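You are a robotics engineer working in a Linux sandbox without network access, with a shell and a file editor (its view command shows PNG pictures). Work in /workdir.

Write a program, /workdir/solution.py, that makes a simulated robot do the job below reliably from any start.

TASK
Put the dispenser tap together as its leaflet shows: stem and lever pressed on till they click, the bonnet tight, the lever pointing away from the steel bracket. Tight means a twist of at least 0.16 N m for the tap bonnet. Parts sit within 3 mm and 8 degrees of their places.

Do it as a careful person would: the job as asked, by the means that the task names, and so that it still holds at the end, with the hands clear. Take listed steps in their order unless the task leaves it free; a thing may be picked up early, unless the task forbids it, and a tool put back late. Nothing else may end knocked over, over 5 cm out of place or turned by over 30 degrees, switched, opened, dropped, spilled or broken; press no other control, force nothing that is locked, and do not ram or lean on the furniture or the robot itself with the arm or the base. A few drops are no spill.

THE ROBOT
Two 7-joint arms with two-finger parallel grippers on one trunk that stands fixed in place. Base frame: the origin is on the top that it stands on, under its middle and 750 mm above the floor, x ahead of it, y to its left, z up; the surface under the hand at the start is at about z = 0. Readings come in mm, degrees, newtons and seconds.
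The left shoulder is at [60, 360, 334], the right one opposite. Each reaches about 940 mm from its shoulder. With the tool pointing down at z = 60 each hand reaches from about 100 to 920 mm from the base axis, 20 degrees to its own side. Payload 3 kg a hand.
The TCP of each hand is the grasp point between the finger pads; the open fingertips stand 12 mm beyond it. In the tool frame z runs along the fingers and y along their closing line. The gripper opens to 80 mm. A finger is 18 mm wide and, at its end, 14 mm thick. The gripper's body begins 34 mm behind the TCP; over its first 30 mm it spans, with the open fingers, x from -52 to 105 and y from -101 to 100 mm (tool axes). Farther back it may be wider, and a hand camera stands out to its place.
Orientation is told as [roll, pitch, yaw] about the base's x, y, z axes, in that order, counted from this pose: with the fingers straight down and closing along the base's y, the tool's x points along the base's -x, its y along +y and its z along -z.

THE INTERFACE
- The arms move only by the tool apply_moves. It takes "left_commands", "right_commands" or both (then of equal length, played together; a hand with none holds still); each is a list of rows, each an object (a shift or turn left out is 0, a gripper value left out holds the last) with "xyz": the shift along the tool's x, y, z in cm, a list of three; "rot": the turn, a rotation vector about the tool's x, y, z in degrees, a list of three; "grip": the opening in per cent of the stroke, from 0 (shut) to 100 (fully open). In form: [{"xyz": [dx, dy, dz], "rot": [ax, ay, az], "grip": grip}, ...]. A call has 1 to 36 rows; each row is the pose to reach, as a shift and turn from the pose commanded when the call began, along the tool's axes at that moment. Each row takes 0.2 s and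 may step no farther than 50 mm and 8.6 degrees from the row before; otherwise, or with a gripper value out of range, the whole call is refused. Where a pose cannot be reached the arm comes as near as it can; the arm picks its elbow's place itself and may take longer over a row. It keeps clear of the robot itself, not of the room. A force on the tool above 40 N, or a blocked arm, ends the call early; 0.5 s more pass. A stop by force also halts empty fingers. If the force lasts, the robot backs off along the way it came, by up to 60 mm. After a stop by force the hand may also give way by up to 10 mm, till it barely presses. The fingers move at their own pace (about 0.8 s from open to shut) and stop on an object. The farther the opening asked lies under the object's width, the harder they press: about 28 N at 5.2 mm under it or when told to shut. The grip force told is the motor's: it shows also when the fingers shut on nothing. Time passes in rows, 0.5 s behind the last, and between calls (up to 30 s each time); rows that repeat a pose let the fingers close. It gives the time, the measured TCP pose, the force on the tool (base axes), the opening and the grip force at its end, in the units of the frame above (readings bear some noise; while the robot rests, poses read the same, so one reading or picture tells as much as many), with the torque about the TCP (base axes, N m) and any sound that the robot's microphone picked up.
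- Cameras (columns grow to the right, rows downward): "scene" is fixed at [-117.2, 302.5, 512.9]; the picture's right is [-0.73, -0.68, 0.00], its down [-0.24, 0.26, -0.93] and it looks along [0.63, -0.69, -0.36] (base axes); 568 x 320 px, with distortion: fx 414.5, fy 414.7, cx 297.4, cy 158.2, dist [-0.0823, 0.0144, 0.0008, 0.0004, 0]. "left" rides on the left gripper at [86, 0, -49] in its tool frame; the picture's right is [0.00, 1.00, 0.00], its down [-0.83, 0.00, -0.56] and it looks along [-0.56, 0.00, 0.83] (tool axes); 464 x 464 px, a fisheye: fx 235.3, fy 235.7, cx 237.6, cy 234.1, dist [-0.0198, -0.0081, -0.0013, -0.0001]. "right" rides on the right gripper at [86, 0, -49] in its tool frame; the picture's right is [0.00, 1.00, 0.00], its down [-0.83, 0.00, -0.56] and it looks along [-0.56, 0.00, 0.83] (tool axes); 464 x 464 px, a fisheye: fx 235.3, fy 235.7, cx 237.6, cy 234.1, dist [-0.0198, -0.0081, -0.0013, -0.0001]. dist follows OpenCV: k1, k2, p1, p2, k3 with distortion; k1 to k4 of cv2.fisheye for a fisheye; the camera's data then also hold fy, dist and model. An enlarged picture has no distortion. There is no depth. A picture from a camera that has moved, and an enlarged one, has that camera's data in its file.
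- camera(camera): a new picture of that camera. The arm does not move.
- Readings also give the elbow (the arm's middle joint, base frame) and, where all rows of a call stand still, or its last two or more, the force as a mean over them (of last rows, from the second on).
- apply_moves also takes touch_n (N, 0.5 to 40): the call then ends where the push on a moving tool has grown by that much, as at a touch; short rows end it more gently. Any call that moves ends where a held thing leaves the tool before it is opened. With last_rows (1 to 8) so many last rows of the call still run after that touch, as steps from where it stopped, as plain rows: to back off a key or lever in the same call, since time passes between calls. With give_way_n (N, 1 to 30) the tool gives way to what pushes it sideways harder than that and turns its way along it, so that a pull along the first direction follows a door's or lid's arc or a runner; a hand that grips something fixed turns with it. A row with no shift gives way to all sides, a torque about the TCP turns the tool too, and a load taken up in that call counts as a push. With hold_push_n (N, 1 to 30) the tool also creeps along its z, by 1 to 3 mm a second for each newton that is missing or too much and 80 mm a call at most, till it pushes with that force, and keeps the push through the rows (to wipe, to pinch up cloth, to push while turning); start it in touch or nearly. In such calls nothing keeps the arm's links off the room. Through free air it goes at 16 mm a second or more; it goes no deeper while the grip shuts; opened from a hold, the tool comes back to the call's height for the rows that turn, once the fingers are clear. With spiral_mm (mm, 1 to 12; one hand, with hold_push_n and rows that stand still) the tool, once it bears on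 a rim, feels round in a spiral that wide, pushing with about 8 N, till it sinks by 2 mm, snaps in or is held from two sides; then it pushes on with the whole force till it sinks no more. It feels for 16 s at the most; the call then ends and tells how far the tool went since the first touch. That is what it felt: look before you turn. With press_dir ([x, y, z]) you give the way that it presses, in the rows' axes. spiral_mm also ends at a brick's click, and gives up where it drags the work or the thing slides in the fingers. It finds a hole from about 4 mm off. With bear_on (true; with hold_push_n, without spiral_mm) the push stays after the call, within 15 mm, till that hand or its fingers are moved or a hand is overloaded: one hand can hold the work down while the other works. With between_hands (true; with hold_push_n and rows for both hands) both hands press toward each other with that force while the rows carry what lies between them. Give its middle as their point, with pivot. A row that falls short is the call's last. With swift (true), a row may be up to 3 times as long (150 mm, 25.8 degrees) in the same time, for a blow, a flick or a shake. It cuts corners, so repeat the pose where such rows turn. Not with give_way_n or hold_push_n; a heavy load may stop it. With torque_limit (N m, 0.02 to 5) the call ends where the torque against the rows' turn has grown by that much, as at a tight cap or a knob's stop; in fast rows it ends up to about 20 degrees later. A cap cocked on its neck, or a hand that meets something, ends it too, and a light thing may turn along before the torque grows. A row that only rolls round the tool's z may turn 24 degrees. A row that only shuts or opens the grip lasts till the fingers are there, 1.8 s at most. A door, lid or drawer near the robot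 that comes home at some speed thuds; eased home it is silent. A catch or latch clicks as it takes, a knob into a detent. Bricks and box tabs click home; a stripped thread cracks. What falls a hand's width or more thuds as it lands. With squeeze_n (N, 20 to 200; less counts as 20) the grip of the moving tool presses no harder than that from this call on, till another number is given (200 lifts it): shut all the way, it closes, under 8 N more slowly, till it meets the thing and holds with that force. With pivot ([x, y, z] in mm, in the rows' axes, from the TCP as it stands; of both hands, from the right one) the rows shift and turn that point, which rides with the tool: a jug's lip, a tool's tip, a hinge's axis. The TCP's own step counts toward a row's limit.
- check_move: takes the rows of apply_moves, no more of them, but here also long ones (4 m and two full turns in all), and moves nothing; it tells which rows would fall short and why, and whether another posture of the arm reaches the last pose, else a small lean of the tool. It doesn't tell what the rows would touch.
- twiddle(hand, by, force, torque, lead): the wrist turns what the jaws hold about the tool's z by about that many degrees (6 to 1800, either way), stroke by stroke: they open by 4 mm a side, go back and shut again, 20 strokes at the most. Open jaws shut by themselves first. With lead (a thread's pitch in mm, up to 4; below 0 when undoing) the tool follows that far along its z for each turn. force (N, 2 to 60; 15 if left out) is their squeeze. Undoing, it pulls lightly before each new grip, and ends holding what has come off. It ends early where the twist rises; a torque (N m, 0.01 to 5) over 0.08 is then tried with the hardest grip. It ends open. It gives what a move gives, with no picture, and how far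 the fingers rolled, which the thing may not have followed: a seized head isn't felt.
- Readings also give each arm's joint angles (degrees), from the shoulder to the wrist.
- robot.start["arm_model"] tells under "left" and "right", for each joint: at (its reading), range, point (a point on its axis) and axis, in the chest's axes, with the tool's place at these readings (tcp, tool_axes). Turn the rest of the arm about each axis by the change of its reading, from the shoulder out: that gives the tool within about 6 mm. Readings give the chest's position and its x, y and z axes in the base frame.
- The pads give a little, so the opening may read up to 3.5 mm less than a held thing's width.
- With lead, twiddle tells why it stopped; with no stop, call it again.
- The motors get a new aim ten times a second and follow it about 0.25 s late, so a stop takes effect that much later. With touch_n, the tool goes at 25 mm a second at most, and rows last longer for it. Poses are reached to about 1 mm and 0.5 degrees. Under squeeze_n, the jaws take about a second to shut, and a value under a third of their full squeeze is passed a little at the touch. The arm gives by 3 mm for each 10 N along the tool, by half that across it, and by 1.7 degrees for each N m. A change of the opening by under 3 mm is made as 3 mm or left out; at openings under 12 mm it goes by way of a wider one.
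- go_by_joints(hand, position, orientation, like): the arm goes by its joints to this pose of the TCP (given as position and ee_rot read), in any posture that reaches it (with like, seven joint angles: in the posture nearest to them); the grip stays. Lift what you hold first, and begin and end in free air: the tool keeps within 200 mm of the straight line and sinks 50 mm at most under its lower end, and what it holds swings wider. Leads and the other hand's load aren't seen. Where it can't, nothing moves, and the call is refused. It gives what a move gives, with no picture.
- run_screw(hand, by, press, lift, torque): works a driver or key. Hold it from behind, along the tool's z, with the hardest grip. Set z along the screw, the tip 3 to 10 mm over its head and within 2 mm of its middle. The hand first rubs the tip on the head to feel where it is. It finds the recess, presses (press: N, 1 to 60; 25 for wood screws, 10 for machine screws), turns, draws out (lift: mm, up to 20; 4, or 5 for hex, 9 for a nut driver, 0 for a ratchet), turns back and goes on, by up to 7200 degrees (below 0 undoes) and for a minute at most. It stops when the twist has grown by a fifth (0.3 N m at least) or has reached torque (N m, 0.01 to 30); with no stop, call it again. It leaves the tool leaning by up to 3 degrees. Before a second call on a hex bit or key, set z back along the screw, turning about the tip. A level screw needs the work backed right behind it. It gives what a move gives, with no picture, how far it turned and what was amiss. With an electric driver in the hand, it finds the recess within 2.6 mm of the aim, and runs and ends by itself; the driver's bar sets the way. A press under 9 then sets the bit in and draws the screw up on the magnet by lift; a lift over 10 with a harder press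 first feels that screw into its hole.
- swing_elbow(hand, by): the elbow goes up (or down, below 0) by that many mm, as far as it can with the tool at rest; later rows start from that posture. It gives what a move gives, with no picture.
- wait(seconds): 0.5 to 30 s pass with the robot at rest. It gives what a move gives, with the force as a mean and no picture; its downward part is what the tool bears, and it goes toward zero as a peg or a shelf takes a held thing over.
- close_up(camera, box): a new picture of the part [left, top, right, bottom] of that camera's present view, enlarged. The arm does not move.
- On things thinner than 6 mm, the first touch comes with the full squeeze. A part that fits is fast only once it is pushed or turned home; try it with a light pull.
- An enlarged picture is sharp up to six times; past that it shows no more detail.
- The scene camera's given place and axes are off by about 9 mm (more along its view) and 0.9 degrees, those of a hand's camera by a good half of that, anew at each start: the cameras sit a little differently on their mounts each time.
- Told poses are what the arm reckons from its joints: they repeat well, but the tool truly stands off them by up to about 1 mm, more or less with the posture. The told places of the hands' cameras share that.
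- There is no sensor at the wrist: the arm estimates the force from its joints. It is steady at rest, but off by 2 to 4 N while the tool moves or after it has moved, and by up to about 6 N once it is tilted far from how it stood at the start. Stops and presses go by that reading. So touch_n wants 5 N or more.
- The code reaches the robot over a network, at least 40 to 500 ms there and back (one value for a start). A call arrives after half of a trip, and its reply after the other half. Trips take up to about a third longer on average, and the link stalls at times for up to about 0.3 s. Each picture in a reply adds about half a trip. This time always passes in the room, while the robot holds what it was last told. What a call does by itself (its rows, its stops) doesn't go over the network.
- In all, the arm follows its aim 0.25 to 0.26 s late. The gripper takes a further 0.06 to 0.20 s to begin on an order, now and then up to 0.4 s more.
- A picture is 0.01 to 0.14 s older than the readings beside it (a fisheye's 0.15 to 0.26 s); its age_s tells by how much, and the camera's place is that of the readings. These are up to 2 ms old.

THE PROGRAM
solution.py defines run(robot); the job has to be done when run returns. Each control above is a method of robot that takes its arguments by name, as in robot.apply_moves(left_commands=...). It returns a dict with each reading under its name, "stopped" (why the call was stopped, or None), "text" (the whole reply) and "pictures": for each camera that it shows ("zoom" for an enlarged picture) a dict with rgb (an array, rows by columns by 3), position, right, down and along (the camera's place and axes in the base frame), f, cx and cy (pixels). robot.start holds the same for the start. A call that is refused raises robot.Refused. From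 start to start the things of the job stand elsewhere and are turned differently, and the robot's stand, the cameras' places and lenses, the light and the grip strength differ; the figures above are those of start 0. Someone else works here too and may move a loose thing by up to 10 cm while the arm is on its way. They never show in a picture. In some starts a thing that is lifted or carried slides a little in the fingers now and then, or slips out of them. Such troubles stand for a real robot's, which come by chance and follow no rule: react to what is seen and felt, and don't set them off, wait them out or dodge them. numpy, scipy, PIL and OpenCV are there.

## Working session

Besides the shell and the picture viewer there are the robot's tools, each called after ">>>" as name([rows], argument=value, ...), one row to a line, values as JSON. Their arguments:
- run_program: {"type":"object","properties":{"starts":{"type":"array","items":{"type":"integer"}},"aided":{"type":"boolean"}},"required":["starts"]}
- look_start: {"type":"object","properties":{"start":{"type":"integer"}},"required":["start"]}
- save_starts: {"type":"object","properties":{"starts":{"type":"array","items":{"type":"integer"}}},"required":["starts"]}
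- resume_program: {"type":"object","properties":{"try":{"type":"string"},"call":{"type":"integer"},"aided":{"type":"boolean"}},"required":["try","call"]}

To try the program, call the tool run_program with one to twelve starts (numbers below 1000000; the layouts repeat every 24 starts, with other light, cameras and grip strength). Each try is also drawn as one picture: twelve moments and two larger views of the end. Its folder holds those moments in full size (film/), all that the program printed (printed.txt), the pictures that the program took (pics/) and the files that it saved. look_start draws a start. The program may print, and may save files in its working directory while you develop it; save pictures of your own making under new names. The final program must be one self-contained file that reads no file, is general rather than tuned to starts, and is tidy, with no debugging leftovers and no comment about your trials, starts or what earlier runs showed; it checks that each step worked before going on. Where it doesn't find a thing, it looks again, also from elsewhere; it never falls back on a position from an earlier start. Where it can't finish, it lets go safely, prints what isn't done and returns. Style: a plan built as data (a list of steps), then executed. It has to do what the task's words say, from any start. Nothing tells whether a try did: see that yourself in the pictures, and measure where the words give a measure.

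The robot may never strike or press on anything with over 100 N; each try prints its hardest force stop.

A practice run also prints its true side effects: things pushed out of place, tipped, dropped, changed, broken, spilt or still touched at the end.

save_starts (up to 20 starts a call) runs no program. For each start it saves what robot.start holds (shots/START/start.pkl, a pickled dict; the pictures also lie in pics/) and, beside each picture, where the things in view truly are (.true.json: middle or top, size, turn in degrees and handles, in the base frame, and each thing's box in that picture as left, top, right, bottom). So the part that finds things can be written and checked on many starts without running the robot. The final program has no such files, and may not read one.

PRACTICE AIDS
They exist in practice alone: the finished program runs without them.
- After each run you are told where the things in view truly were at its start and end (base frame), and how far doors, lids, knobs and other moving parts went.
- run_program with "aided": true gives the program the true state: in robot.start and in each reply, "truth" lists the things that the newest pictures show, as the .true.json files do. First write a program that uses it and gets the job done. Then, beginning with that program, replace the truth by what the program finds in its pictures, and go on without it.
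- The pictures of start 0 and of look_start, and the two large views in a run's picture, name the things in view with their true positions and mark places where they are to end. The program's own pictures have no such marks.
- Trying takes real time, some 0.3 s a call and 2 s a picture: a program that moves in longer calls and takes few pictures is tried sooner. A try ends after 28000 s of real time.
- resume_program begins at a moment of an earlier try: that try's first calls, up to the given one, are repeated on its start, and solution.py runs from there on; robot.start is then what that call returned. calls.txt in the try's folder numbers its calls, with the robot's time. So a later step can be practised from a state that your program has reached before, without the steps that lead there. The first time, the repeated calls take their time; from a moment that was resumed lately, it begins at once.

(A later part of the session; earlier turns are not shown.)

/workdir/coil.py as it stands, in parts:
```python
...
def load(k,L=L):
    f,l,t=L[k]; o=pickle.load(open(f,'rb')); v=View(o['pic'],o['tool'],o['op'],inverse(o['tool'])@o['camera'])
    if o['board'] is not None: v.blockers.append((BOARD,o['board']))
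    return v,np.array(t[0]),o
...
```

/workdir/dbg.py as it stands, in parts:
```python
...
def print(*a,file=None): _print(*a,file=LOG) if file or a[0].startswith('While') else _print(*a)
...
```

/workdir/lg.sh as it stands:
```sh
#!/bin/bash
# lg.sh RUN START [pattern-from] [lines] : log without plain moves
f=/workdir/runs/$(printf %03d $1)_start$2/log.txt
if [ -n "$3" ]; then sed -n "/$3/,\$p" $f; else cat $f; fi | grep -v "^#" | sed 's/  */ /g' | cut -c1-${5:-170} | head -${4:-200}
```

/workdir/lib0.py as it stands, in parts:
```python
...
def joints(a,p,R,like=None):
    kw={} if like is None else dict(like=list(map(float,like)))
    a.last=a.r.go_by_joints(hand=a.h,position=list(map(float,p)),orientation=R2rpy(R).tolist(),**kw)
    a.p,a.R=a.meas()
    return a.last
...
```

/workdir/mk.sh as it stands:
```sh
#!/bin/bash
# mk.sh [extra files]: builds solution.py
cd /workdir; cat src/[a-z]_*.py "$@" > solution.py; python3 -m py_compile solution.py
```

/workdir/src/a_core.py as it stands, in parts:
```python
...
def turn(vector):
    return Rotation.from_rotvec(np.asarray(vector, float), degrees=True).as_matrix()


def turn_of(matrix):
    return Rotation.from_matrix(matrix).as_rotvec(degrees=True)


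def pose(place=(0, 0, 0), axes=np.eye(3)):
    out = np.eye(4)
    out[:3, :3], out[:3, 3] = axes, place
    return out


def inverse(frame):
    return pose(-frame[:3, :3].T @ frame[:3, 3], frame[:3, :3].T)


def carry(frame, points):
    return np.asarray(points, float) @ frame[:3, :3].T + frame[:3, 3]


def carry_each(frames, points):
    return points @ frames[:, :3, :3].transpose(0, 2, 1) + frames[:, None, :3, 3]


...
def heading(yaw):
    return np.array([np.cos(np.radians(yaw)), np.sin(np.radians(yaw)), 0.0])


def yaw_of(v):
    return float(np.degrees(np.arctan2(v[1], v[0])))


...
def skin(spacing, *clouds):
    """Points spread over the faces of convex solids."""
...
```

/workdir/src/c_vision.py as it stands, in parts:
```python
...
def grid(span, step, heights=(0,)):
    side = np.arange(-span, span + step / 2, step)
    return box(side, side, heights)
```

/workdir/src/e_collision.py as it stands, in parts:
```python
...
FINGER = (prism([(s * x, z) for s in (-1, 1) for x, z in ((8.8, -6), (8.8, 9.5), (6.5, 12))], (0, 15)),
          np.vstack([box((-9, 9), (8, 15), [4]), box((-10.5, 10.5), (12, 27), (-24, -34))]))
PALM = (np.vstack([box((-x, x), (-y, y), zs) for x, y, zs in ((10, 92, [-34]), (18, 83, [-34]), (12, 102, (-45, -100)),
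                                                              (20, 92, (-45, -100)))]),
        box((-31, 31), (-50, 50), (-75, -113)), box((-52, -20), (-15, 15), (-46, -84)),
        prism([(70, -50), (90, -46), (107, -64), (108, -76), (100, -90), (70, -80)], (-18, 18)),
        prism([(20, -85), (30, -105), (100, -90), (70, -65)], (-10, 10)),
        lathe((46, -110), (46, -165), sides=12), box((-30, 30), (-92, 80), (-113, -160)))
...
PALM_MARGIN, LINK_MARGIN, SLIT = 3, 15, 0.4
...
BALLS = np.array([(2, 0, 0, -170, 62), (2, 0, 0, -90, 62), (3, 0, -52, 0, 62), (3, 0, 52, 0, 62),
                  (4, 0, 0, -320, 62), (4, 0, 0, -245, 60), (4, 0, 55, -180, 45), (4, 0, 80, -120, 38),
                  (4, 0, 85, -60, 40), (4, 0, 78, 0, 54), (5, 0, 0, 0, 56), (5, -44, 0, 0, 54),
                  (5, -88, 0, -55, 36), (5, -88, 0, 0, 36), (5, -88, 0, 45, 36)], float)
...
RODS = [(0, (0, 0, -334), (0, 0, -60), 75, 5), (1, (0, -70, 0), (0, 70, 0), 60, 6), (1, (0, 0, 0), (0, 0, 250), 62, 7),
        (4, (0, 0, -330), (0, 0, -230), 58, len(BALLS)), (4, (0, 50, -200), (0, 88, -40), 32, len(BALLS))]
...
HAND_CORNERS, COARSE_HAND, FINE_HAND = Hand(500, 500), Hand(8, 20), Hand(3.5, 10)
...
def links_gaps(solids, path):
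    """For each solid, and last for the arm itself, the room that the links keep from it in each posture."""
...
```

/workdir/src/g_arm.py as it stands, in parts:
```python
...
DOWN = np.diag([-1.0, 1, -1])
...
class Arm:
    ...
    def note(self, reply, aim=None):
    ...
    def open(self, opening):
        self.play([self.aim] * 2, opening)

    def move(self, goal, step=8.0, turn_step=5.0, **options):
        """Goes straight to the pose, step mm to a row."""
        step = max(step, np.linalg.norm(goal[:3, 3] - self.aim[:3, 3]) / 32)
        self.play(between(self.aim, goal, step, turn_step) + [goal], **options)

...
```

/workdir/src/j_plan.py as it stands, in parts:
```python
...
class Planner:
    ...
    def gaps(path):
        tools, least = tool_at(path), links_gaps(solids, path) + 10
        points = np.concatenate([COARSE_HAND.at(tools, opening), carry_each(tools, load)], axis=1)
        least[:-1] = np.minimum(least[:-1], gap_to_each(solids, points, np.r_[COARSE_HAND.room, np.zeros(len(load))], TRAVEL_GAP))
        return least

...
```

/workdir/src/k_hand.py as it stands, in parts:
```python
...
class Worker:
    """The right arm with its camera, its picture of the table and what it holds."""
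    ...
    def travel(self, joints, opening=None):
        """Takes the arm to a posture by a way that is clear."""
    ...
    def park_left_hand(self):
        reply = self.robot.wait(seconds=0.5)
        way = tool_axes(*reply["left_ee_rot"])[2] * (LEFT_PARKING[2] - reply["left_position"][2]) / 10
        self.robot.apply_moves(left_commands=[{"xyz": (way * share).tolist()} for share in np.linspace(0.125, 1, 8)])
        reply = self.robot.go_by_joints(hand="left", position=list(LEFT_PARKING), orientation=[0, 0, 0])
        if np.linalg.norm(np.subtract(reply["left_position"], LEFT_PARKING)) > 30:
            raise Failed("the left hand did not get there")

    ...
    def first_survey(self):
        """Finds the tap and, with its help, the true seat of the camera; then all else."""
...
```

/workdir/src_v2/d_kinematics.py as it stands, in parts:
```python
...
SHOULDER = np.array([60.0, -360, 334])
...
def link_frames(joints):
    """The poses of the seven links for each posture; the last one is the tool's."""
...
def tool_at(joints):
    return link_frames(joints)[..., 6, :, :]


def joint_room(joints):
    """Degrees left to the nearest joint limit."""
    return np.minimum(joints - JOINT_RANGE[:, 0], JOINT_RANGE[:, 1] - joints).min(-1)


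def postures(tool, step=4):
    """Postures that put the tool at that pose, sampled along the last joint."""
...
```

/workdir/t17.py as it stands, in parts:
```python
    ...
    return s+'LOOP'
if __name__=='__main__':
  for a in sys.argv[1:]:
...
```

```bash
cd /workdir && cat > exS.py <<'EOF'

import pickle,time
def run(robot):
    w=Worker(robot); w.park_left_hand(); w.first_survey()
    arm=w.arm; rng=np.random.default_rng(int(robot.start['pictures']['right']['f']*1000)%1000); out=[]; t0=time.time()
    solids=w.world.solids()
    base=SHOULDER*(1,1,0)
    n=0
    while n<150 and time.time()-t0<800:
        az=rng.uniform(-60,85); u=heading(az); z=rng.choice([rng.uniform(25,50),rng.uniform(50,130)],p=[.7,.3])
        lean=rng.uniform(0,62); 
        R=turn(Z*rng.uniform(0,360))@turn(Y*lean*rng.choice([-1,1]))@turn(X*rng.normal(0,6))@DOWN
        rs=np.arange(330,60,-10)
        tools=[pose(base+u*r+Z*z,R) for r in rs]
        # start radius: outermost that is clear
        ok=COARSE_HAND.gaps(solids,tools,46,20)>8
        ks=[k for k in range(len(rs)) if ok[k:].all()]
        if not ks or rs[ks[0]]<200: continue
        k=min(ks[0]+int(rng.integers(0,8)),len(rs)-1)
        P=postures(tools[k],5); P=P[joint_room(P)>8] if len(P) else P
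        if not len(P): continue
        G=links_gaps(solids,P); P=P[(G[-1]>35)&(G[:-1].min(0)>10)&(P[:,3]<168)]
        if not len(P): continue
        q=P[np.argmin(abs(P-arm.joints).max(1)+rng.uniform(0,150,len(P)))]
        try:
            w.travel(q,46)
        except (Failed,robot.Refused) as e:
            out.append(('travel',str(e),q,arm.joints.copy())); continue
        start=arm.tool; n+=1
        steps=[inverse(arm.aim)@t for t in tools[k+1:]]
        rows=[{"xyz": (s[:3, 3] / 10).tolist(), "rot": turn_of(s[:3, :3]).tolist()} for s in steps]
        try: r=robot.apply_moves(right_commands=rows)
        except robot.Refused as e: continue
        try: arm.note(r)
        except Failed: pass
        why=[l for l in r['text'].split('\n') if 'out of reach' in l]
        out.append(('push',(why[0] if why else '')+str(r['stopped']),q,arm.joints.copy()))
        try: arm.move(start,20)
        except (Failed,robot.Refused): pass
        pickle.dump(out,open('self.pkl','wb'))
    print(n,len(out))
EOF
./mk.sh exS.py
```

```text
(no output)
```

>>> run_program(starts=[90,42])

```text
start 90: the program ran to its end; ended at 2230 s after 1344 calls; force stops 1, the hardest at 43 N; side effects: none; picture: runs/037_start90/film.png
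truly, at the start (base frame, mm): seal cup middle [416.0, -250.0, 10.0], turned 121.0 degrees; tap spring middle [452.0, -306.0, 6.0], turned 17.0 degrees; valve stem middle [502.0, -493.0, 6.0], turned -42.0 degrees; tap bonnet middle [455.0, -356.0, 10.0], turned 55.0 degrees; blue tap lever middle [394.0, -483.0, 10.0], turned -169.0 degrees; tap parts board middle [348.0, -395.0, 13.0], turned -90.0 degrees; dispenser tap leaflet middle [601.0, -229.0, 133.0], turned -88.0 degrees; mill spindle middle [403.0, 5.0, 68.0], turned -90.0 degrees; spring collar middle [403.0, 59.0, 18.0], turned -90.0 degrees; domed nut middle [346.0, 2.0, 23.0], turned -90.0 degrees; mill spring middle [403.0, 113.0, 20.0], turned -90.0 degrees; thumb nut middle [346.0, 56.0, 21.0], turned -90.0 degrees; crank knob middle [290.0, 30.0, 29.0], turned -90.0 degrees; thumb nut middle [346.0, 109.0, 21.0], turned -90.0 degrees; mill parts board middle [348.0, 85.0, 11.0], turned -90.0 degrees; grind ring middle [406.0, 167.0, 21.0], turned -90.0 degrees
truly, at the end (base frame, mm): seal cup middle [482.0, -267.0, 10.0], turned 124.0 degrees; tap spring middle [452.0, -306.0, 6.0], turned 17.0 degrees; valve stem middle [502.0, -493.0, 6.0], turned -42.0 degrees; tap bonnet middle [455.0, -356.0, 10.0], turned 55.0 degrees; blue tap lever middle [394.0, -483.0, 10.0], turned -169.0 degrees; domed nut middle [346.0, 2.0, 23.0], turned -90.0 degrees; crank knob middle [290.0, 30.0, 29.0], turned -90.0 degrees; mill spindle middle [403.0, 5.0, 68.0], turned -90.0 degrees; thumb nut middle [346.0, 56.0, 21.0], turned -90.0 degrees; tap parts board middle [348.0, -395.0, 13.0], turned -90.0 degrees; mill parts board middle [348.0, 85.0, 11.0], turned -90.0 degrees; spring collar middle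 [403.0, 59.0, 18.0], turned -90.0 degrees; thumb nut middle [346.0, 109.0, 21.0], turned -90.0 degrees; mill crank middle [288.0, 131.0, 25.0], turned -90.0 degrees; mill spring middle [403.0, 113.0, 20.0], turned -90.0 degrees; cone burr middle [342.0, 165.0, 23.0], turned -90.0 degrees
150 154

start 42: the program ran to its end; ended at 2577 s after 1393 calls; force stops 1, the hardest at 77 N; side effects: pressed on wallx- with the arm or base; picture: runs/037_start42/film.png
truly, at the start (base frame, mm): seal cup middle [416.0, -250.0, 10.0], turned 121.0 degrees; tap spring middle [452.0, -306.0, 6.0], turned 17.0 degrees; valve stem middle [502.0, -493.0, 6.0], turned -42.0 degrees; tap bonnet middle [455.0, -356.0, 10.0], turned 55.0 degrees; blue tap lever middle [394.0, -483.0, 10.0], turned -169.0 degrees; dispenser tap leaflet middle [601.0, -229.0, 133.0], turned -88.0 degrees; mill spindle middle [403.0, 5.0, 68.0], turned -90.0 degrees; spring collar middle [403.0, 59.0, 18.0], turned -90.0 degrees; domed nut middle [346.0, 2.0, 23.0], turned -90.0 degrees; tap parts board middle [348.0, -395.0, 13.0], turned -90.0 degrees; thumb nut middle [346.0, 56.0, 21.0], turned -90.0 degrees; mill spring middle [403.0, 113.0, 20.0], turned -90.0 degrees; crank knob middle [290.0, 30.0, 29.0], turned -90.0 degrees; mill parts board middle [348.0, 85.0, 11.0], turned -90.0 degrees; thumb nut middle [346.0, 109.0, 21.0], turned -90.0 degrees; grind ring middle [406.0, 167.0, 21.0], turned -90.0 degrees
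truly, at the end (base frame, mm): seal cup middle [416.0, -250.0, 10.0], turned 121.0 degrees; tap spring middle [477.0, -220.0, 6.0], turned 33.0 degrees; valve stem middle [502.0, -493.0, 6.0], turned -42.0 degrees; tap bonnet middle [455.0, -356.0, 10.0], turned 55.0 degrees; blue tap lever middle [394.0, -483.0, 10.0], turned -169.0 degrees; tap parts board middle [348.0, -395.0, 13.0], turned -90.0 degrees; dispenser tap leaflet middle [601.0, -229.0, 133.0], turned -88.0 degrees; hand mill leaflet middle [642.0, 330.0, 133.0], turned -90.0 degrees; domed nut middle [346.0, 2.0, 23.0], turned -90.0 degrees; mill spindle middle [403.0, 5.0, 68.0], turned -90.0 degrees; crank knob middle [290.0, 30.0, 29.0], turned -90.0 degrees; grind ring middle [406.0, 167.0, 21.0], turned -90.0 degrees; mill case middle [333.0, 300.0, 69.0], turned -90.0 degrees; thumb nut middle [346.0, 56.0, 21.0], turned -90.0 degrees; mill spring middle [403.0, 113.0, 20.0], turned -90.0 degrees; cone burr middle [342.0, 165.0, 23.0], turned -90.0 degrees
150 156
```

```bash
cd /workdir && cat > t25.py <<'EOF'
import pickle,re,collections,subprocess
subprocess.run('cat src/[a-z]_*.py > /tmp/sol_c.py',shell=True)
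import sys; sys.path.insert(0,'/tmp')
from sol_c import *
np.set_printoptions(suppress=True,linewidth=200,precision=0)
D=sum([pickle.load(open(f'runs/037_start{s}/self.pkl','rb')) for s in (90,42)],[])
C=collections.Counter(re.sub(r'[\d.]+','#',d[1])[:200].split('(row #:')[-1][:90] for d in D)
for k,v in C.most_common(): print(v,k)
def detail(q):
    frames=link_frames(q[None]); holders=frames[:,BALLS[:,0].astype(int)]
    balls=(holders[...,:3,:3]@BALLS[:,1:4,None])[...,0]+holders[...,:3,3]
    own=np.concatenate([[i]*len(c) for i,c in enumerate(PALM)])
    points=np.concatenate([balls,carry_each(frames[:,6],np.vstack(PALM))],axis=1)
    radii=np.r_[BALLS[:,4],np.zeros(points.shape[1]-len(BALLS))]+LINK_MARGIN
    names=['b%d'%i for i in range(len(BALLS))]+['p%d'%i for i in own]
    res=[]
    for r,(link,start,end,radius,first) in enumerate(RODS):
        a,b=carry_each(frames[:,link],np.array([start,end],float)).transpose(1,0,2)[:,:,None]
        t=np.clip(((points[:,first:]-a)*(b-a)).sum(-1)/((b-a)**2).sum(-1),0,1)
        apart=(np.linalg.norm(points[:,first:]-a-t[...,None]*(b-a),axis=-1)-radii[first:]-radius)[0]
        i=apart.argmin(); res.append((apart[i],r,names[first+i],points[0,first+i]-SHOULDER*(1,1,0)))
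    return sorted(res,key=lambda x:x[0])
if __name__=='__main__':
  rows=[(detail(d[3])[0],d[3]) for d in D if d[0]=='push' and "robot's body" in d[1]]
  G=collections.defaultdict(list)
  for (g,r,n,p),q in rows: G[(r,n)].append(g)
  for k,v in sorted(G.items()): print(k,len(v),np.sort(v)[::max(1,len(v)//20)],max(v).round())
EOF
python3 t25.py
```

```text
229  the arm would meet the robot's body; short by # mm and # degrees)None
42  joint # at its end (# is at the shoulder); short by # mm and # degrees)None
14  joint #, # at its end (# is at the shoulder); short by # mm and # degrees)None
9 stopped in row # (right hand): the arm was blocked (forearm on something outside); the com
4  the arm would meet the robot's body; short by # mm and # degrees)stopped in row # (right 
4 the arm cannot get there
3 there is no clear way for the arm
2 stopped in row # (right hand): the arm was blocked; the commanded pose is now the measured
2 the arm was stopped on its way
1 the arm took another posture than it should
(0, 'b12') 4 [-4.  3.  9. 11.] 11.0
(0, 'b9') 2 [-32.  -3.] -3.0
(0, 'p0') 66 [ 4.  6.  7.  8.  9. 10. 10. 10. 11. 12. 12. 13. 13. 13. 13. 14. 14. 14. 15. 15. 16. 22.] 41.0
(0, 'p2') 16 [12. 14. 14. 14. 14. 14. 14. 14. 15. 15. 15. 15. 16. 16. 16. 50.] 50.0
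(0, 'p3') 53 [-24. -17.  -5.  -1.   1.   2.   3.   3.   4.   7.   9.   9.  10.  10.  10.  11.  11.  12.  12.  13.  13.  14.  15.  15.  17.  21.  26.] 26.0
(0, 'p5') 2 [ 9. 10.] 10.0
(0, 'p6') 27 [-17. -14. -12.  -6.  -4.  -3.  -2.  -2.  -1.  -1.  -0.   1.   2.   3.   4.   4.   5.   6.   6.   6.   7.   7.  10.  10.  10.  12.  14.] 14.0
(1, 'b10') 9 [17. 17. 17. 19. 19. 19. 20. 20. 55.] 55.0
(1, 'b12') 34 [-23. -22. -16. -15. -12.  -9.  -5.  -2.  -2.  -2.   4.   5.   5.   6.   6.   8.   8.   9.   9.  10.  10.  10.  10.  10.  11.  11.  11.  11.  11.  12.  12.  14.  17.  23.] 23.0
(1, 'b8') 17 [-8. -3. -3. -2. -1.  2.  3.  4.  5.  6.  6.  8.  9.  9.  9.  9. 28.] 28.0
(1, 'p6') 3 [ 4. 12. 13.] 13.0
```

```bash
cd /workdir && cat > t26.py <<'EOF'
from t25 import *
import matplotlib; matplotlib.use('Agg'); import matplotlib.pyplot as plt
rows=[(detail(d[3])[0],d[3]) for d in D if d[0]=='push' and "robot's body" in d[1] and d[1].endswith('None')]
fig,ax=plt.subplots(2,2,figsize=(14,10))
for n in sorted({r[0][2] for r in rows}):
    for k in (0,1):
        R=[r for r in rows if r[0][2]==n and r[0][1]==k]
        if not R: continue
        P=np.array([r[0][3] for r in R]); g=[r[0][0] for r in R]
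        if k==0:
            ax[0,0].scatter(P[:,2],g,label=n); ax[0,1].scatter(np.degrees(np.arctan2(P[:,1],P[:,0])),g,label=n)
        else:
            L=np.array([carry(inverse(link_frames(r[1])[0]),r[0][3]+SHOULDER*(1,1,0)) for r in R])
            ax[1,0].scatter(L[:,2],g,label=n); ax[1,1].scatter(L[:,1],g,label=n)
for a in ax.flat: a.legend(); a.grid(); a.set_ylim(-30,30)
plt.tight_layout(); plt.savefig('v/a.png',dpi=70)
EOF
python3 t26.py
```

```text
229  the arm would meet the robot's body; short by # mm and # degrees)None
42  joint # at its end (# is at the shoulder); short by # mm and # degrees)None
14  joint #, # at its end (# is at the shoulder); short by # mm and # degrees)None
9 stopped in row # (right hand): the arm was blocked (forearm on something outside); the com
4  the arm would meet the robot's body; short by # mm and # degrees)stopped in row # (right 
4 the arm cannot get there
3 there is no clear way for the arm
2 stopped in row # (right hand): the arm was blocked; the commanded pose is now the measured
2 the arm was stopped on its way
1 the arm took another posture than it shouldTraceback (most recent call last):
  File "/workdir/t26.py", line 2, in <module>
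    import matplotlib; matplotlib.use('Agg'); import matplotlib.pyplot as plt
    ^^^^^^^^^^^^^^^^^
ModuleNotFoundError: No module named 'matplotlib'
```

View /workdir/v/a.png

```text
The path /workdir/v/a.png does not exist. Please provide a valid path.
```

```bash
cd /workdir && cat > t26.py <<'EOF'
from t25 import *
Q=[d[3] for d in D if d[0]=='push' and "robot's body" in d[1] and d[1].endswith('None')]
pieces=[skin(6,c) for c in PALM]+[np.vstack([skin(4,*FINGER)+23*Y,(skin(4,*FINGER)+23*Y)*(1,-1,1)])]
own=np.concatenate([[i]*len(c) for i,c in enumerate(pieces)]); P=np.vstack(pieces)
rows=[]
for q in Q:
    g=detail(q)[0]
    if g[1]!=0 or g[2][0]=='b': continue
    W=carry(tool_at(q),P)-SHOULDER*(1,1,0); r=np.hypot(W[:,0],W[:,1]); i=r.argmin()
    rows.append((own[i],round(W[i,2]),round(r[i]),round(yaw_of(W[i])),P[i].round().astype(int).tolist()))
for o in sorted({r[0] for r in rows}):
    print('piece',o,' '.join('z%d:r%d,a%d'%r[1:4] for r in sorted(rows) if r[0]==o))
EOF
python3 t26.py | tail -n +11
```

```text
piece 0 z64:r102,a66 z72:r104,a56 z73:r103,a53 z74:r103,a73 z82:r103,a26 z83:r105,a47 z84:r103,a1 z87:r103,a62 z87:r104,a58 z87:r105,a33 z90:r100,a-12 z91:r101,a71 z91:r103,a66 z92:r103,a37 z95:r100,a-5 z95:r103,a-1 z97:r96,a-42 z97:r97,a-42 z97:r105,a27 z98:r98,a53 z98:r104,a27 z99:r104,a33 z99:r104,a34 z106:r100,a56 z110:r102,a27 z110:r103,a27 z110:r103,a51 z112:r101,a17 z114:r103,a18 z115:r104,a42 z115:r107,a50 z119:r106,a3 z122:r103,a60 z123:r105,a43 z124:r106,a56 z126:r99,a-8 z126:r101,a-23 z133:r102,a40 z134:r97,a82 z138:r99,a66 z138:r104,a23 z139:r100,a66 z139:r104,a9 z140:r100,a34 z140:r101,a34 z140:r102,a-20 z141:r103,a12 z141:r106,a66 z142:r105,a12 z148:r100,a-2 z149:r100,a62 z150:r104,a37 z158:r98,a-22 z159:r102,a19 z167:r94,a-4 z168:r96,a-3 z174:r97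,a-9 z174:r98,a-9 z182:r97,a32 z182:r98,a32 z184:r100,a32
piece 2 z81:r104,a43 z82:r105,a40 z82:r105,a46 z82:r106,a40 z86:r105,a31 z91:r102,a-10 z92:r105,a48 z94:r106,a61 z96:r104,a36 z100:r104,a13 z106:r104,a59 z115:r106,a56 z122:r104,a10 z123:r104,a63 z153:r104,a16
piece 3 z68:r100,a47 z88:r100,a42 z92:r103,a70 z95:r91,a-40 z96:r93,a-39 z99:r100,a0 z103:r92,a-33 z103:r103,a61 z103:r104,a61 z104:r97,a92 z108:r102,a92 z108:r103,a92 z112:r94,a108 z113:r97,a86 z115:r97,a-2 z116:r102,a17 z122:r101,a18 z123:r100,a78 z130:r105,a46 z132:r93,a-14 z132:r99,a-3 z132:r101,a-3 z132:r102,a8 z134:r100,a42 z137:r102,a6 z139:r101,a2 z143:r99,a73 z151:r99,a17 z151:r102,a19 z156:r89,a2 z157:r91,a-1 z160:r99,a1 z161:r100,a52 z164:r105,a15 z166:r104,a4 z166:r105,a33 z173:r88,a57 z173:r89,a57 z180:r93,a24 z187:r66,a67 z187:r67,a67 z191:r73,a27 z202:r79,a-1 z222:r103,a64 z228:r85,a-23 z228:r93,a29 z228:r94,a29 z234:r107,a17
piece 5 z247:r99,a1 z247:r100,a1
piece 6 z129:r88,a37 z132:r100,a66 z135:r76,a50 z146:r95,a-26 z146:r104,a43 z157:r86,a86 z160:r73,a69 z171:r90,a88 z176:r96,a62 z179:r84,a75 z180:r91,a24 z182:r95,a42 z183:r94,a38 z184:r87,a46 z185:r94,a41 z185:r96,a12 z187:r97,a56 z190:r94,a-5 z196:r89,a19 z203:r93,a15 z205:r100,a19 z205:r100,a20 z213:r88,a82 z231:r78,a20 z248:r89,a-7 z248:r92,a45 z257:r102,a27
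piece 7 z27:r100,a51 z54:r106,a26 z69:r106,a44 z85:r105,a33 z87:r104,a17 z96:r106,a24 z97:r106,a27 z119:r104,a56 z119:r106,a56 z120:r106,a20
```

```bash
cd /workdir && ./lg.sh 36 92 "STEP screw" 200 175 | grep -v "^ tap \|^SURVEY" | head -90; grep -n "^#30[3-9]\|^#31[0-4]" runs/036_start92/log.txt | sed 's/  */ /g' | cut -c1-250
```

```text
STEP screw the bonnet tight call 315 cpu 71
TWIST 0.20
TWIST 0.20
 o31 INTAP bonnet [ 0.1 -0.2 67.3] tilt 0.1 yaw 179.1 sup 0.80 TRUE [338.0, -215.0, 77.0] tilt 0
While trying to screw the bonnet tight: the bonnet is stiff but not down
TWIST 0.16
TWIST 0.09
TWIST 0.33
TWIST 0.64
 o32 INTAP bonnet [ 0.1 -0.2 63.2] tilt 0.2 yaw -179.7 sup 0.83 TRUE [338.0, -215.0, 73.0] tilt 0
STEP put the lever on the stem, pointing away from the bracket call 442 cpu 73
PICK lever cost 17 point [ 0. 0. 10.] w 17.9 pitch -5 lean 27 goal [ 349.9 -509. 18.3] open 50.2 q [ 64. 38. -53. 155. 142. 4. -50.] 0s
 o33 look lever mid [ 335.6 -502.8 5.9] tilt 22.0 az 118 yaw 117.6 sup 0.18 TRUE [351.0, -535.0, 6.0] tilt 22
While trying to put the lever on the stem, pointing away from the bracket: the lever is not where it was
 lever mid [ 351.4 -534. 5.9] tilt 22.0 az 175 yaw 174.7 TRUE [351.0, -535.0, 6.0] tilt 22
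PICK NONE lever mid [ 351.4 -534. 5.9] tilt 22.0 az 175 yaw 174.7
While trying to put the lever on the stem, pointing away from the bracket: the hand has no room round the lever
 lever mid [ 351. -534. 5.9] tilt 22.0 az 174 yaw 174.1 TRUE [351.0, -535.0, 6.0] tilt 22
PICK lever cost 96 point [ -1.5 -10.6 17.6] w 13.745101601114548 rough pitch -29 lean 31 goal [ 362.4 -521.1 26.3] open 30.8 q [ 73. 42. -58. 164. 54. 7. 55.] 18s
 o34 look lever mid [ 351.5 -536.3 5.9] tilt 21.8 az 173 yaw 173.1 sup 0.84 TRUE [351.0, -535.0, 6.0] tilt 22
 o35 look lever mid [ 351.2 -538.1 5.9] tilt 21.6 az 175 yaw 175.7 sup 0.73 TRUE [351.0, -535.0, 6.0] tilt 22
PICK NONE lever mid [ 351.2 -538.1 5.9] tilt 21.6 az 175 yaw 175.7
While trying to put the lever on the stem, pointing away from the bracket: the hand has no room round the lever
 lever mid [ 351. -534.2 5.9] tilt 22.0 az 174 yaw 173.9 TRUE [351.0, -535.0, 6.0] tilt 22
PICK NONE lever mid [ 351. -534.2 5.9] tilt 22.0 az 174 yaw 173.9
While trying to put the lever on the stem, pointing away from the bracket: the hand has no room round the lever
 lever mid [ 350.8 -534. 5.9] tilt 22.0 az 174 yaw 174.2 TRUE [351.0, -535.0, 6.0] tilt 22
PICK lever cost 94 point [-1.3 -9.9 18.8] w 12.837807583203277 rough pitch -28 lean 32 goal [ 356.3 -522. 27.3] open 38.7 q [ 40. 31. -29. 152. 112. -18. -11.] 12s
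 o36 look lever mid [ 351.4 -535.3 5.9] tilt 21.8 az 173 yaw 173.4 sup 0.73 TRUE [351.0, -535.0, 6.0] tilt 22
 o37 look lever mid [ 352.1 -539.7 5.9] tilt 21.7 az 176 yaw 176.6 sup 0.66 TRUE [351.0, -535.0, 6.0] tilt 22
PICK NONE lever mid [ 352.1 -539.7 5.9] tilt 21.7 az 176 yaw 176.6
While trying to put the lever on the stem, pointing away from the bracket: the hand has no room round the lever
 lever mid [ 351.1 -534.4 5.9] tilt 22.0 az 174 yaw 174.0 TRUE [351.0, -535.0, 6.0] tilt 22
PICK NONE lever mid [ 351.1 -534.4 5.9] tilt 22.0 az 174 yaw 174.0
While trying to put the lever on the stem, pointing away from the bracket: the hand has no room round the lever
 lever mid [ 351. -533.9 5.8] tilt 22.0 az 174 yaw 173.9 TRUE [351.0, -535.0, 6.0] tilt 22
PICK lever cost 94 point [-3.6 -7.3 19.6] w 13.916189277153208 rough pitch -37 lean 33 goal [ 351.5 -520.4 28.6] open 56.3 q [-103. -43. 116. 164. 40. 16. 79.] 11s
 o38 look lever mid [ 351.4 -535.2 5.8] tilt 21.8 az 172 yaw 172.3 sup 0.78 TRUE [351.0, -535.0, 6.0] tilt 22
 o39 look lever mid [ 351.1 -537.3 5.8] tilt 21.6 az 170 yaw 171.0 sup 0.75 TRUE [351.0, -535.0, 6.0] tilt 22
While trying to put the lever on the stem, pointing away from the bracket: the lever is not in the fingers
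 lever mid [ 332.5 -534.2 5.9] tilt 22.0 az 165 yaw 164.5 TRUE [333.0, -535.0, 6.0] tilt 22
PICK NONE lever mid [ 332.5 -534.2 5.9] tilt 22.0 az 165 yaw 164.5
While trying to put the lever on the stem, pointing away from the bracket: the hand has no room round the lever
 lever mid [ 332.5 -534.3 5.8] tilt 22.0 az 165 yaw 164.7 TRUE [333.0, -535.0, 6.0] tilt 22
PICK NONE lever mid [ 332.5 -534.3 5.8] tilt 22.0 az 165 yaw 164.7
While trying to put the lever on the stem, pointing away from the bracket: the hand has no room round the lever
 lever mid [ 332.4 -534.4 5.9] tilt 22.0 az 164 yaw 164.4 TRUE [333.0, -535.0, 6.0] tilt 22
PICK NONE lever mid [ 332.4 -534.4 5.9] tilt 22.0 az 164 yaw 164.4
While trying to put the lever on the stem, pointing away from the bracket: the hand has no room round the lever
STEP take the hand away call 749 cpu 331
END call 751 cpu 331
306:#303 t492 ap 2 [ 337.8 -213.9 89.9] F [0.6 1. 1.7] 0.13 op 35.0 35 
307:#304 t494 ap 2 [ 337.7 -213.7 89. ] F [0.7 2. 2.8] 0.16 op 35.0 35 
308:#305 t495 ap 2 [ 337.8 -214. 87.2] F [1.9 1.6 2.1] 0.08 op 35.0 35 
309:#306 t496 ap 2 [ 338.4 -213.4 85.5] F [0.7 1.5 1.9] 0.14 op 35.0 35 
310:#307 t498 ap 2 [ 338.3 -213.3 83.7] F [3.3 1.6 2.6] 0.05 op 35.0 35 
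311:#308 t499 ap 2 [ 338.5 -213.5 82.3] [-56,-20,98,163,25,29,-58] F [ 4.7 0.8 -0.8] 0.12 op 35.0 35 STOP stopped in row 2 : the force on the tool passed its limit at 40 N (the 
313:#309 t500 ap 2 [ 338.5 -213.6 82.3] F [ 5. 0.7 -0.7] 0.11 op 35.0 35 
315:#310 t502 ap 2 [ 338.5 -213.6 82.3] F [2. 1.4 1.3] 0.12 op 46.0 0 
316:#311 t505 ap 10 [ 338.1 -213.1 131. ] F [1.1 0.9 0.7] 0.02 op 46.0 0 
317:#312 t506 ap 2 [ 338.1 -213.1 130.9] F [1.2 1. 0.8] 0.02 op 59.9 0 
318:#313 t508 go [ 335.1 -216.3 133.2] [-40,-31,77,160,40,51,-32] F [1.6 0.7 0.3] 0.14 op 59.9 0 dev 3 
319:#314 t509 ap 2 [ 335.1 -216.4 133.2] F [1.6 0.7 0.2] 0.14 op 59.9 0 
```

```bash
cd /workdir && grep -n "board\|^STEP\|^PICK\|^LAY\|thud" runs/036_start92/log.txt | sed 's/  */ /g' | cut -c1-170 | head -40; sed -n '/^#295 /,/^#334 /p' runs/036_start92/log.txt | sed 's/  */ /g' | cut -c1-170
```

```text
1:STEP move the left hand out of the way call 0 cpu 1
5:STEP find the tap and its parts call 3 cpu 1
11:SURVEY tap [ 338.5 -213.7 -0.1] board [ 348.1 -394.1 -0.8] 
17:STEP put the seal cup into the body call 34 cpu 12
18:PICK seal cup cost 5 point [ 0. 0. 17.] w 19.8 pitch 15 lean 15 goal [ 439.3 -224.9 23.7] open 29.8 q [ 75. 23. -50. 144. 29. 40. -23.] 10s
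61:STEP put the stem into the seal cup call 71 cpu 16
62:PICK stem cost 40 point [-1.8 2.4 5.1] w 14.362374983130525 rough pitch 89 lean 10 goal [ 438. -494.4 16.9] open 25.0 q [ 39. 22. -44. 155. 47. 7. 22.] 58s
80:LAY_DOWN call 88
83:#91 t151 go [ 408.2 -421.9 143.9] [123,19,-121,168,27,18,45] F [-0.8 1.2 1.1] 0.0 op 0.0 27 dev 6 STOP stopped : the held thing left the tool; the commanded pose is no
85:LAY_DOWN call 91
97:SURVEY tap [ 338.3 -214.6 0.2] board [ 347.9 -394.1 -0.4] 
102:PICK stem cost 13 point [ 0. 0. 27.] w 7 pitch 95 lean 3 goal [ 443.4 -435.7 13.7] open 20.6 q [ -4. 12. -6. 155. 5. 16. -182.] 5s
120:LAY_DOWN call 139
136:PICK stem cost 10 point [ 0. 0. 27.] w 7 pitch 90 lean 8 goal [ 213.2 -113.5 14.2] open 17.0 q [ 85. 16. -33. 151. -145. -9. -191.] 7s
205:STEP press the stem till it clicks call 214 cpu 62
206:STEP put the spring over the stem call 214 cpu 62
207:PICK spring cost 6 point [0. 0. 7.5] w 13.6 pitch 15 lean 15 goal [ 417.4 -274.6 14.7] open 23.6 q [-102. -25. 119. 151. 63. 41. 14.] 1s
262:STEP put the bonnet on the body call 263 cpu 65
263:PICK bonnet cost 6 point [0. 0. 8.] w 36 pitch 15 lean 15 goal [ 245.7 -403. 14.5] open 46.0 q [ 1. 18. 9. 157. 146. -21. -182.] 6s
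322:STEP screw the bonnet tight call 315 cpu 71
459:STEP put the lever on the stem, pointing away from the bracket call 442 cpu 73
460:PICK lever cost 17 point [ 0. 0. 10.] w 17.9 pitch -5 lean 27 goal [ 349.9 -509. 18.3] open 50.2 q [ 64. 38. -53. 155. 142. 4. -50.] 0s
479:SURVEY tap [ 337.9 -214.6 0.3] board [ 357.4 -426.6 -1.1] 
481:PICK NONE lever mid [ 351.4 -534. 5.9] tilt 22.0 az 175 yaw 174.7
491:SURVEY tap [ 337.9 -214.6 0.3] board [ 357. -426.8 -0.8] 
493:PICK lever cost 96 point [ -1.5 -10.6 17.6] w 13.745101601114548 rough pitch -29 lean 31 goal [ 362.4 -521.1 26.3] open 30.8 q [ 73. 42. -58. 164. 54. 7. 55.] 18s
505:PICK NONE lever mid [ 351.2 -538.1 5.9] tilt 21.6 az 175 yaw 175.7
518:SURVEY tap [ 337.9 -214.6 0.3] board [ 357. -426.6 -1. ] 
520:PICK NONE lever mid [ 351. -534.2 5.9] tilt 22.0 az 174 yaw 173.9
530:SURVEY tap [ 337.9 -214.6 0.3] board [ 357. -427. -1.] 
532:PICK lever cost 94 point [-1.3 -9.9 18.8] w 12.837807583203277 rough pitch -28 lean 32 goal [ 356.3 -522. 27.3] open 38.7 q [ 40. 31. -29. 152. 112. -18. -11.] 12s
542:PICK NONE lever mid [ 352.1 -539.7 5.9] tilt 21.7 az 176 yaw 176.6
553:SURVEY tap [ 337.9 -214.6 0.3] board [ 357.1 -426.9 -1.2] 
555:PICK NONE lever mid [ 351.1 -534.4 5.9] tilt 22.0 az 174 yaw 174.0
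565:SURVEY tap [ 337.9 -214.6 0.3] board [ 356.9 -426.6 -1.2] 
567:PICK lever cost 94 point [-3.6 -7.3 19.6] w 13.916189277153208 rough pitch -37 lean 33 goal [ 351.5 -520.4 28.6] open 56.3 q [-103. -43. 116. 164. 40. 16. 79.] 11s
592:SURVEY tap [ 337.9 -214.6 0.3] board [ 359.5 -427.2 -1.1] 
594:PICK NONE lever mid [ 332.5 -534.2 5.9] tilt 22.0 az 165 yaw 164.5
604:SURVEY tap [ 337.9 -214.6 0.3] board [ 359.5 -427.5 -1.4] 
606:PICK NONE lever mid [ 332.5 -534.3 5.8] tilt 22.0 az 165 yaw 164.7
#295 t482 ap 2 [ 338. -213.7 102.6] F [1.9 1.5 1. ] 0.19 op 35.0 34 
#296 t483 ap 2 [ 338.1 -213.8 100.7] F [1.7 1.7 1.9] 0.22 op 35.0 35 
#297 t485 ap 2 [ 338.1 -213.8 99.7] F [2.3 1.7 1.8] 0.17 op 35.0 35 
#298 t486 ap 2 [ 337.9 -213.6 97.8] F [1.5 0.4 1.3] 0.23 op 35.0 35 
#299 t487 ap 2 [ 338. -213.8 96.7] F [1.1 1.2 1.8] 0.27 op 35.0 35 
#300 t489 ap 2 [ 338. -213.7 94.6] F [1.1 1.7 1.5] 0.23 op 35.0 34 
#301 t490 ap 2 [ 338. -213.8 93.4] F [0.2 0.8 1.9] 0.25 op 35.0 34 
#302 t491 ap 2 [ 337.6 -214. 91.9] F [0.5 1.4 2.2] 0.24 op 35.0 35 
#303 t492 ap 2 [ 337.8 -213.9 89.9] F [0.6 1. 1.7] 0.13 op 35.0 35 
#304 t494 ap 2 [ 337.7 -213.7 89. ] F [0.7 2. 2.8] 0.16 op 35.0 35 
#305 t495 ap 2 [ 337.8 -214. 87.2] F [1.9 1.6 2.1] 0.08 op 35.0 35 
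#306 t496 ap 2 [ 338.4 -213.4 85.5] F [0.7 1.5 1.9] 0.14 op 35.0 35 
#307 t498 ap 2 [ 338.3 -213.3 83.7] F [3.3 1.6 2.6] 0.05 op 35.0 35 
#308 t499 ap 2 [ 338.5 -213.5 82.3] [-56,-20,98,163,25,29,-58] F [ 4.7 0.8 -0.8] 0.12 op 35.0 35 STOP stopped in row 2 : the force on the tool passed its limit at 40 N (t
SUNK push -1.7 held at [ 338. -214.8 68. ]
#309 t500 ap 2 [ 338.5 -213.6 82.3] F [ 5. 0.7 -0.7] 0.11 op 35.0 35 
LET_GO call 309
#310 t502 ap 2 [ 338.5 -213.6 82.3] F [2. 1.4 1.3] 0.12 op 46.0 0 
#311 t505 ap 10 [ 338.1 -213.1 131. ] F [1.1 0.9 0.7] 0.02 op 46.0 0 
#312 t506 ap 2 [ 338.1 -213.1 130.9] F [1.2 1. 0.8] 0.02 op 59.9 0 
#313 t508 go [ 335.1 -216.3 133.2] [-40,-31,77,160,40,51,-32] F [1.6 0.7 0.3] 0.14 op 59.9 0 dev 3 
#314 t509 ap 2 [ 335.1 -216.4 133.2] F [1.6 0.7 0.2] 0.14 op 59.9 0 
 tap [ 337.8 -214.5 0.4] by [-0.2 0.1 0.1] sight [ 0.4 0.3 -0.9]
 o30 INTAP bonnet [ 0.1 -0.2 67.7] tilt 0.4 yaw 178.9 sup 0.92 TRUE [338.0, -215.0, 78.0] tilt 0
STEP screw the bonnet tight call 315 cpu 71
#316 t512 ap 2 [ 335.1 -216.3 133.2] F [1.6 0.8 0.1] 0.15 op 46.0 0 
#317 t514 go [ 425. -120. 198.3] [-23,-18,62,155,77,26,-45] F [-0.2 0.1 -0.2] 0.25 op 46.0 0 dev 1 
#318 t516 go [ 443.6 -159.2 188.5] [-4,-4,43,150,114,-1,-60] F [-0.2 0. 1.2] 0.22 op 46.0 0 dev 2 
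#319 t518 go [ 338. -214.8 127.5] [14,9,27,146,148,-27,-70] F [1.1 1.3 1.1] -0.05 op 46.0 0 dev 1 
#320 t519 ap 2 [ 338.3 -214.6 127.6] F [1.2 1.2 1.2] -0.05 op 46.0 0 
#321 t521 ap 5 [ 338.2 -214.5 102.5] F [-0.3 1.6 1.8] 0.19 op 46.0 0 
#322 t523 ap 5 tou=7 [ 338. -214.9 92.2] F [-0.3 0.6 1.7] 0.11 op 46.0 0 
#323 t524 ap 3 tou=7 [ 337.7 -214.8 87.4] F [1.5 1.3 0.7] -0.01 op 46.0 0 
#324 t526 ap 3 tou=7 [ 338.1 -214.5 82.4] F [0.9 1.2 1.2] 0.13 op 46.0 0 
#325 t527 ap 2 [ 337.9 -215. 82.5] F [1. 1.4 1.9] -0.09 op 34.8 35 
#326 t529 ap 10 tor=0.2 [ 337.9 -214.9 82.5] [-1,20,36,141,151,-25,-73] F [0.1 1.6 2. ] 0.33 op 34.8 35 STOP stopped in row 3 : the torque grew by the amount asked; the c
#327 t530 ap 2 [ 337.9 -215. 82.4] F [-0.7 1.6 0.7] 0.28 op 34.8 35 
#328 t531 ap 2 [ 337.9 -215. 82.4] F [0.4 0.9 1.1] 0.3 op 34.8 35 
#329 t533 ap 2 [ 337.9 -215. 82.3] F [-0.4 -0.1 1.3] 0.25 op 34.8 35 
#330 t534 ap 2 [ 337.9 -214.9 82.3] F [-1. 1. 0.3] 0.24 op 34.8 35 
#331 t535 ap 2 [ 337.9 -214.9 82.2] F [ 0.1 1.7 -0.3] 0.27 op 34.8 35 
#332 t536 ap 2 [ 337.9 -214.9 82.2] F [0.9 0.9 0.7] 0.29 op 34.8 35 
#333 t538 ap 2 [ 338. -214.9 82.2] F [-1.1 0.8 1.7] 0.14 op 34.8 35 
#334 t539 ap 2 [ 337.9 -214.9 82.2] F [-0.4 0.1 1.2] 0.0 op 34.8 35 
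```

View /workdir/runs/036_start92/film.png

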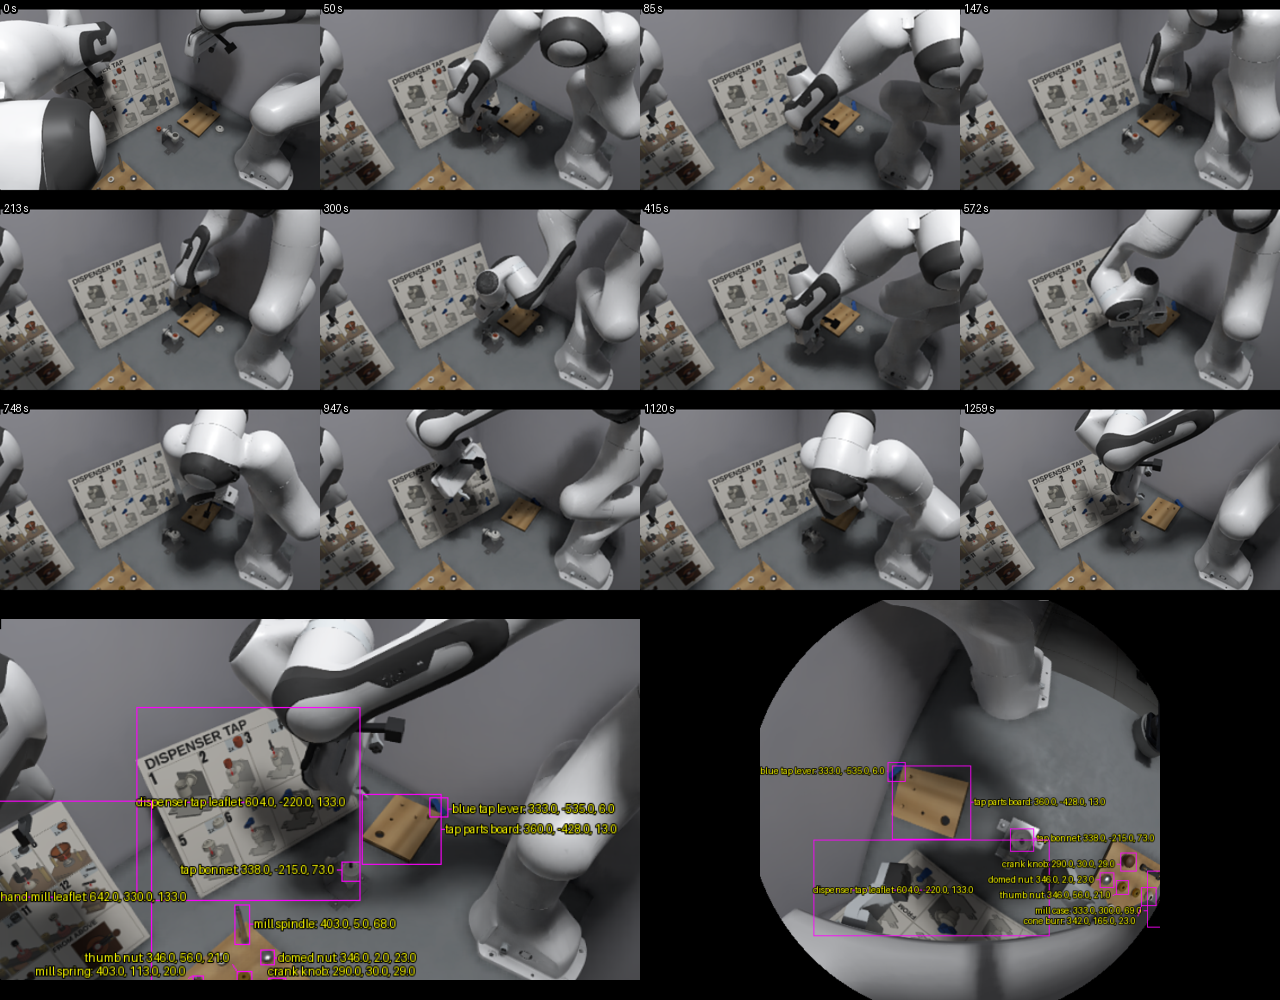

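```bash
cd /workdir && cat bd.py; python3 - <<'EOF'
import pickle,glob
last=None
for f in sorted(glob.glob('runs/036_start92/o*.pkl'))[:35]:
    d=pickle.load(open(f,'rb')); t=d['truth']
    c=(t.get('tap parts board',{}).get('centre'),t.get('blue tap lever',{}).get('centre'))
    if c!=last: print(f[-8:],d['label'],c)
    last=c
EOF
python3 bd.py '036*'
```

```text
import sys,glob,pickle
for r in sys.argv[1:]:
  for d in sorted(glob.glob('runs/%s'%r)):
    last=None; out=[]
    for f in sorted(glob.glob(d+'/o*.pkl')):
        o=pickle.load(open(f,'rb')); t=o['truth'].get('tap parts board')
        if t:
            k=(*t['centre'][:2],t['yaw'])
            if last is None or max(abs(a-b) for a,b in zip(k,last))>1: out.append((f[-7:-4],o['label'][:4],o['extra'][0],k)); last=k
    print(d[5:],out)
o000.pkl look 0.96 ([348.0, -395.0, 13.0], [343.0, -507.0, 6.0])
o033.pkl look 0.18 ([357.0, -427.0, 13.0], [351.0, -535.0, 6.0])
036_start83 [('000', 'look', 'seal cup', (248.0, -503.0, -65.0))]
036_start84 [('000', 'look', 'seal cup', (331.0, -433.0, -89.0))]
036_start85 [('000', 'look', 'seal cup', (348.0, -395.0, -90.0))]
036_start86 [('000', 'look', 'seal cup', (371.0, -384.0, -84.0))]
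036_start87 [('000', 'look', 'seal cup', (254.0, -369.0, -115.0))]
036_start88 [('000', 'look', 'seal cup', (254.0, -356.0, -82.0))]
036_start89 [('000', 'look', 'seal cup', (253.0, -354.0, -61.0))]
036_start90 [('000', 'look', 'seal cup', (348.0, -395.0, -90.0))]
036_start91 [('000', 'look', 'seal cup', (310.0, -490.0, -88.0)), ('032', 'held', 'lever', (310.0, -486.0, -89.0))]
036_start92 [('000', 'look', 'seal cup', (348.0, -395.0, -90.0)), ('033', 'look', 'lever', (357.0, -427.0, -82.0))]
036_start93 [('000', 'look', 'seal cup', (352.0, -394.0, -89.0))]
036_start95 [('000', 'look', 'seal cup', (348.0, -395.0, -90.0))]
```

```bash
cd /workdir && sed -n '/^#4\(3[6-9]\|4[0-9]\|5[0-9]\) /p' runs/036_start92/log.txt | sed 's/  */ /g' | cut -c1-150; grep -n "o03[0-3]\|^ *o3[0-3]" runs/036_start92/log.txt | cut -c1-100
```

```text
#436 t715 ap 2 [ 337.7 -214.2 78.6] F [ 1. 1.2 -1.6] 0.2 op 45.8 0 
#437 t718 ap 10 [ 338.5 -214.6 127.2] F [0.6 0.6 1.8] 0.12 op 45.8 0 
#438 t719 ap 2 [ 338.4 -214.7 127.1] F [0.6 0.6 1.8] 0.12 op 59.7 0 
#439 t721 go [ 336.5 -221.3 124.8] [3,8,40,149,140,-25,-69] F [-0.2 1.5 0.4] 0.12 op 59.7 0 dev 2 
#440 t723 go [ 341.6 -214.5 133.7] [20,3,22,150,148,-19,-109] F [-0.2 1.6 -0.4] 0.02 op 59.7 0 dev 3 
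#441 t724 ap 2 [ 341.6 -214.6 133.6] F [ 0.3 2. -0.5] 0.02 op 59.7 0 
#443 t727 ap 2 [ 341.6 -214.6 133.7] F [ 0.3 2. -0.6] 0.02 op 49.8 0 
#444 t729 go [ 352.4 -280.6 124.4] [14,1,16,154,144,-16,-106] F [0. 1.7 1.3] -0.14 op 49.8 0 dev 33 
#445 t732 go [ 347.1 -340.1 115.2] [9,0,11,158,144,-12,-104] F [0. 1.3 0.5] 0.12 op 49.8 0 dev 66 
#446 t736 go [ 325.4 -389.6 100.7] [-1,1,4,159,157,-8,-122] F [1.5 1.2 0.3] 0.2 op 49.8 0 dev 102 
#447 t738 go [ 298.9 -417.3 34.9] [34,19,-25,158,144,-1,-78] F [1.3 2.1 1.4] 0.2 op 49.8 0 dev 8 
#448 t740 go [ 342.2 -491.5 56.3] [65,38,-54,156,139,5,-46] F [0.6 1.2 1.1] -0.12 op 49.8 0 dev 4 
#449 t741 ap 2 [ 342.3 -491.6 56.2] F [0.3 1. 1.3] -0.09 op 49.8 0 
#451 t748 ap 2 [ 342.3 -491.6 56.2] F [0.3 1. 1.3] -0.08 op 79.6 0 
#452 t750 go [ 378.7 -422.4 137.8] [65,14,-48,151,133,-23,-44] F [-0.9 1.8 1.5] 0.14 op 79.6 0 dev 3 
#453 t752 go [ 453.5 -315.3 91.5] [52,10,-37,153,108,14,-44] F [ 0.7 0.4 -0.7] 0.02 op 79.6 0 dev 2 
#454 t754 go [ 458. -152.9 168.4] [44,0,-24,149,69,40,-27] F [ 0.7 -0.3 -2.2] 0.23 op 79.6 0 dev 6 
#455 t756 go [ 373.3 -129.5 239.9] [25,-10,-1,144,32,67,-10] F [ 1.7 2.6 -1. ] 0.58 op 79.6 0 dev 1 
#456 t758 go [ 338.4 -243.6 313.7] [11,-19,17,140,-6,94,7] F [2.2 1.5 1.7] -0.02 op 79.6 0 dev 1 
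321:  o30 INTAP bonnet [ 0.1 -0.2 67.7] tilt 0.4 yaw 178.9 sup 0.92 TRUE [338.0, -215.0, 78.0] tilt 
363:  o31 INTAP bonnet [ 0.1 -0.2 67.3] tilt 0.1 yaw 179.1 sup 0.80 TRUE [338.0, -215.0, 77.0] tilt 
458:  o32 INTAP bonnet [ 0.1 -0.2 63.2] tilt 0.2 yaw -179.7 sup 0.83 TRUE [338.0, -215.0, 73.0] tilt
468:  o33 look lever mid [ 335.6 -502.8    5.9] tilt 22.0 az 118 yaw 117.6 sup 0.18 TRUE [351.0, -53
```

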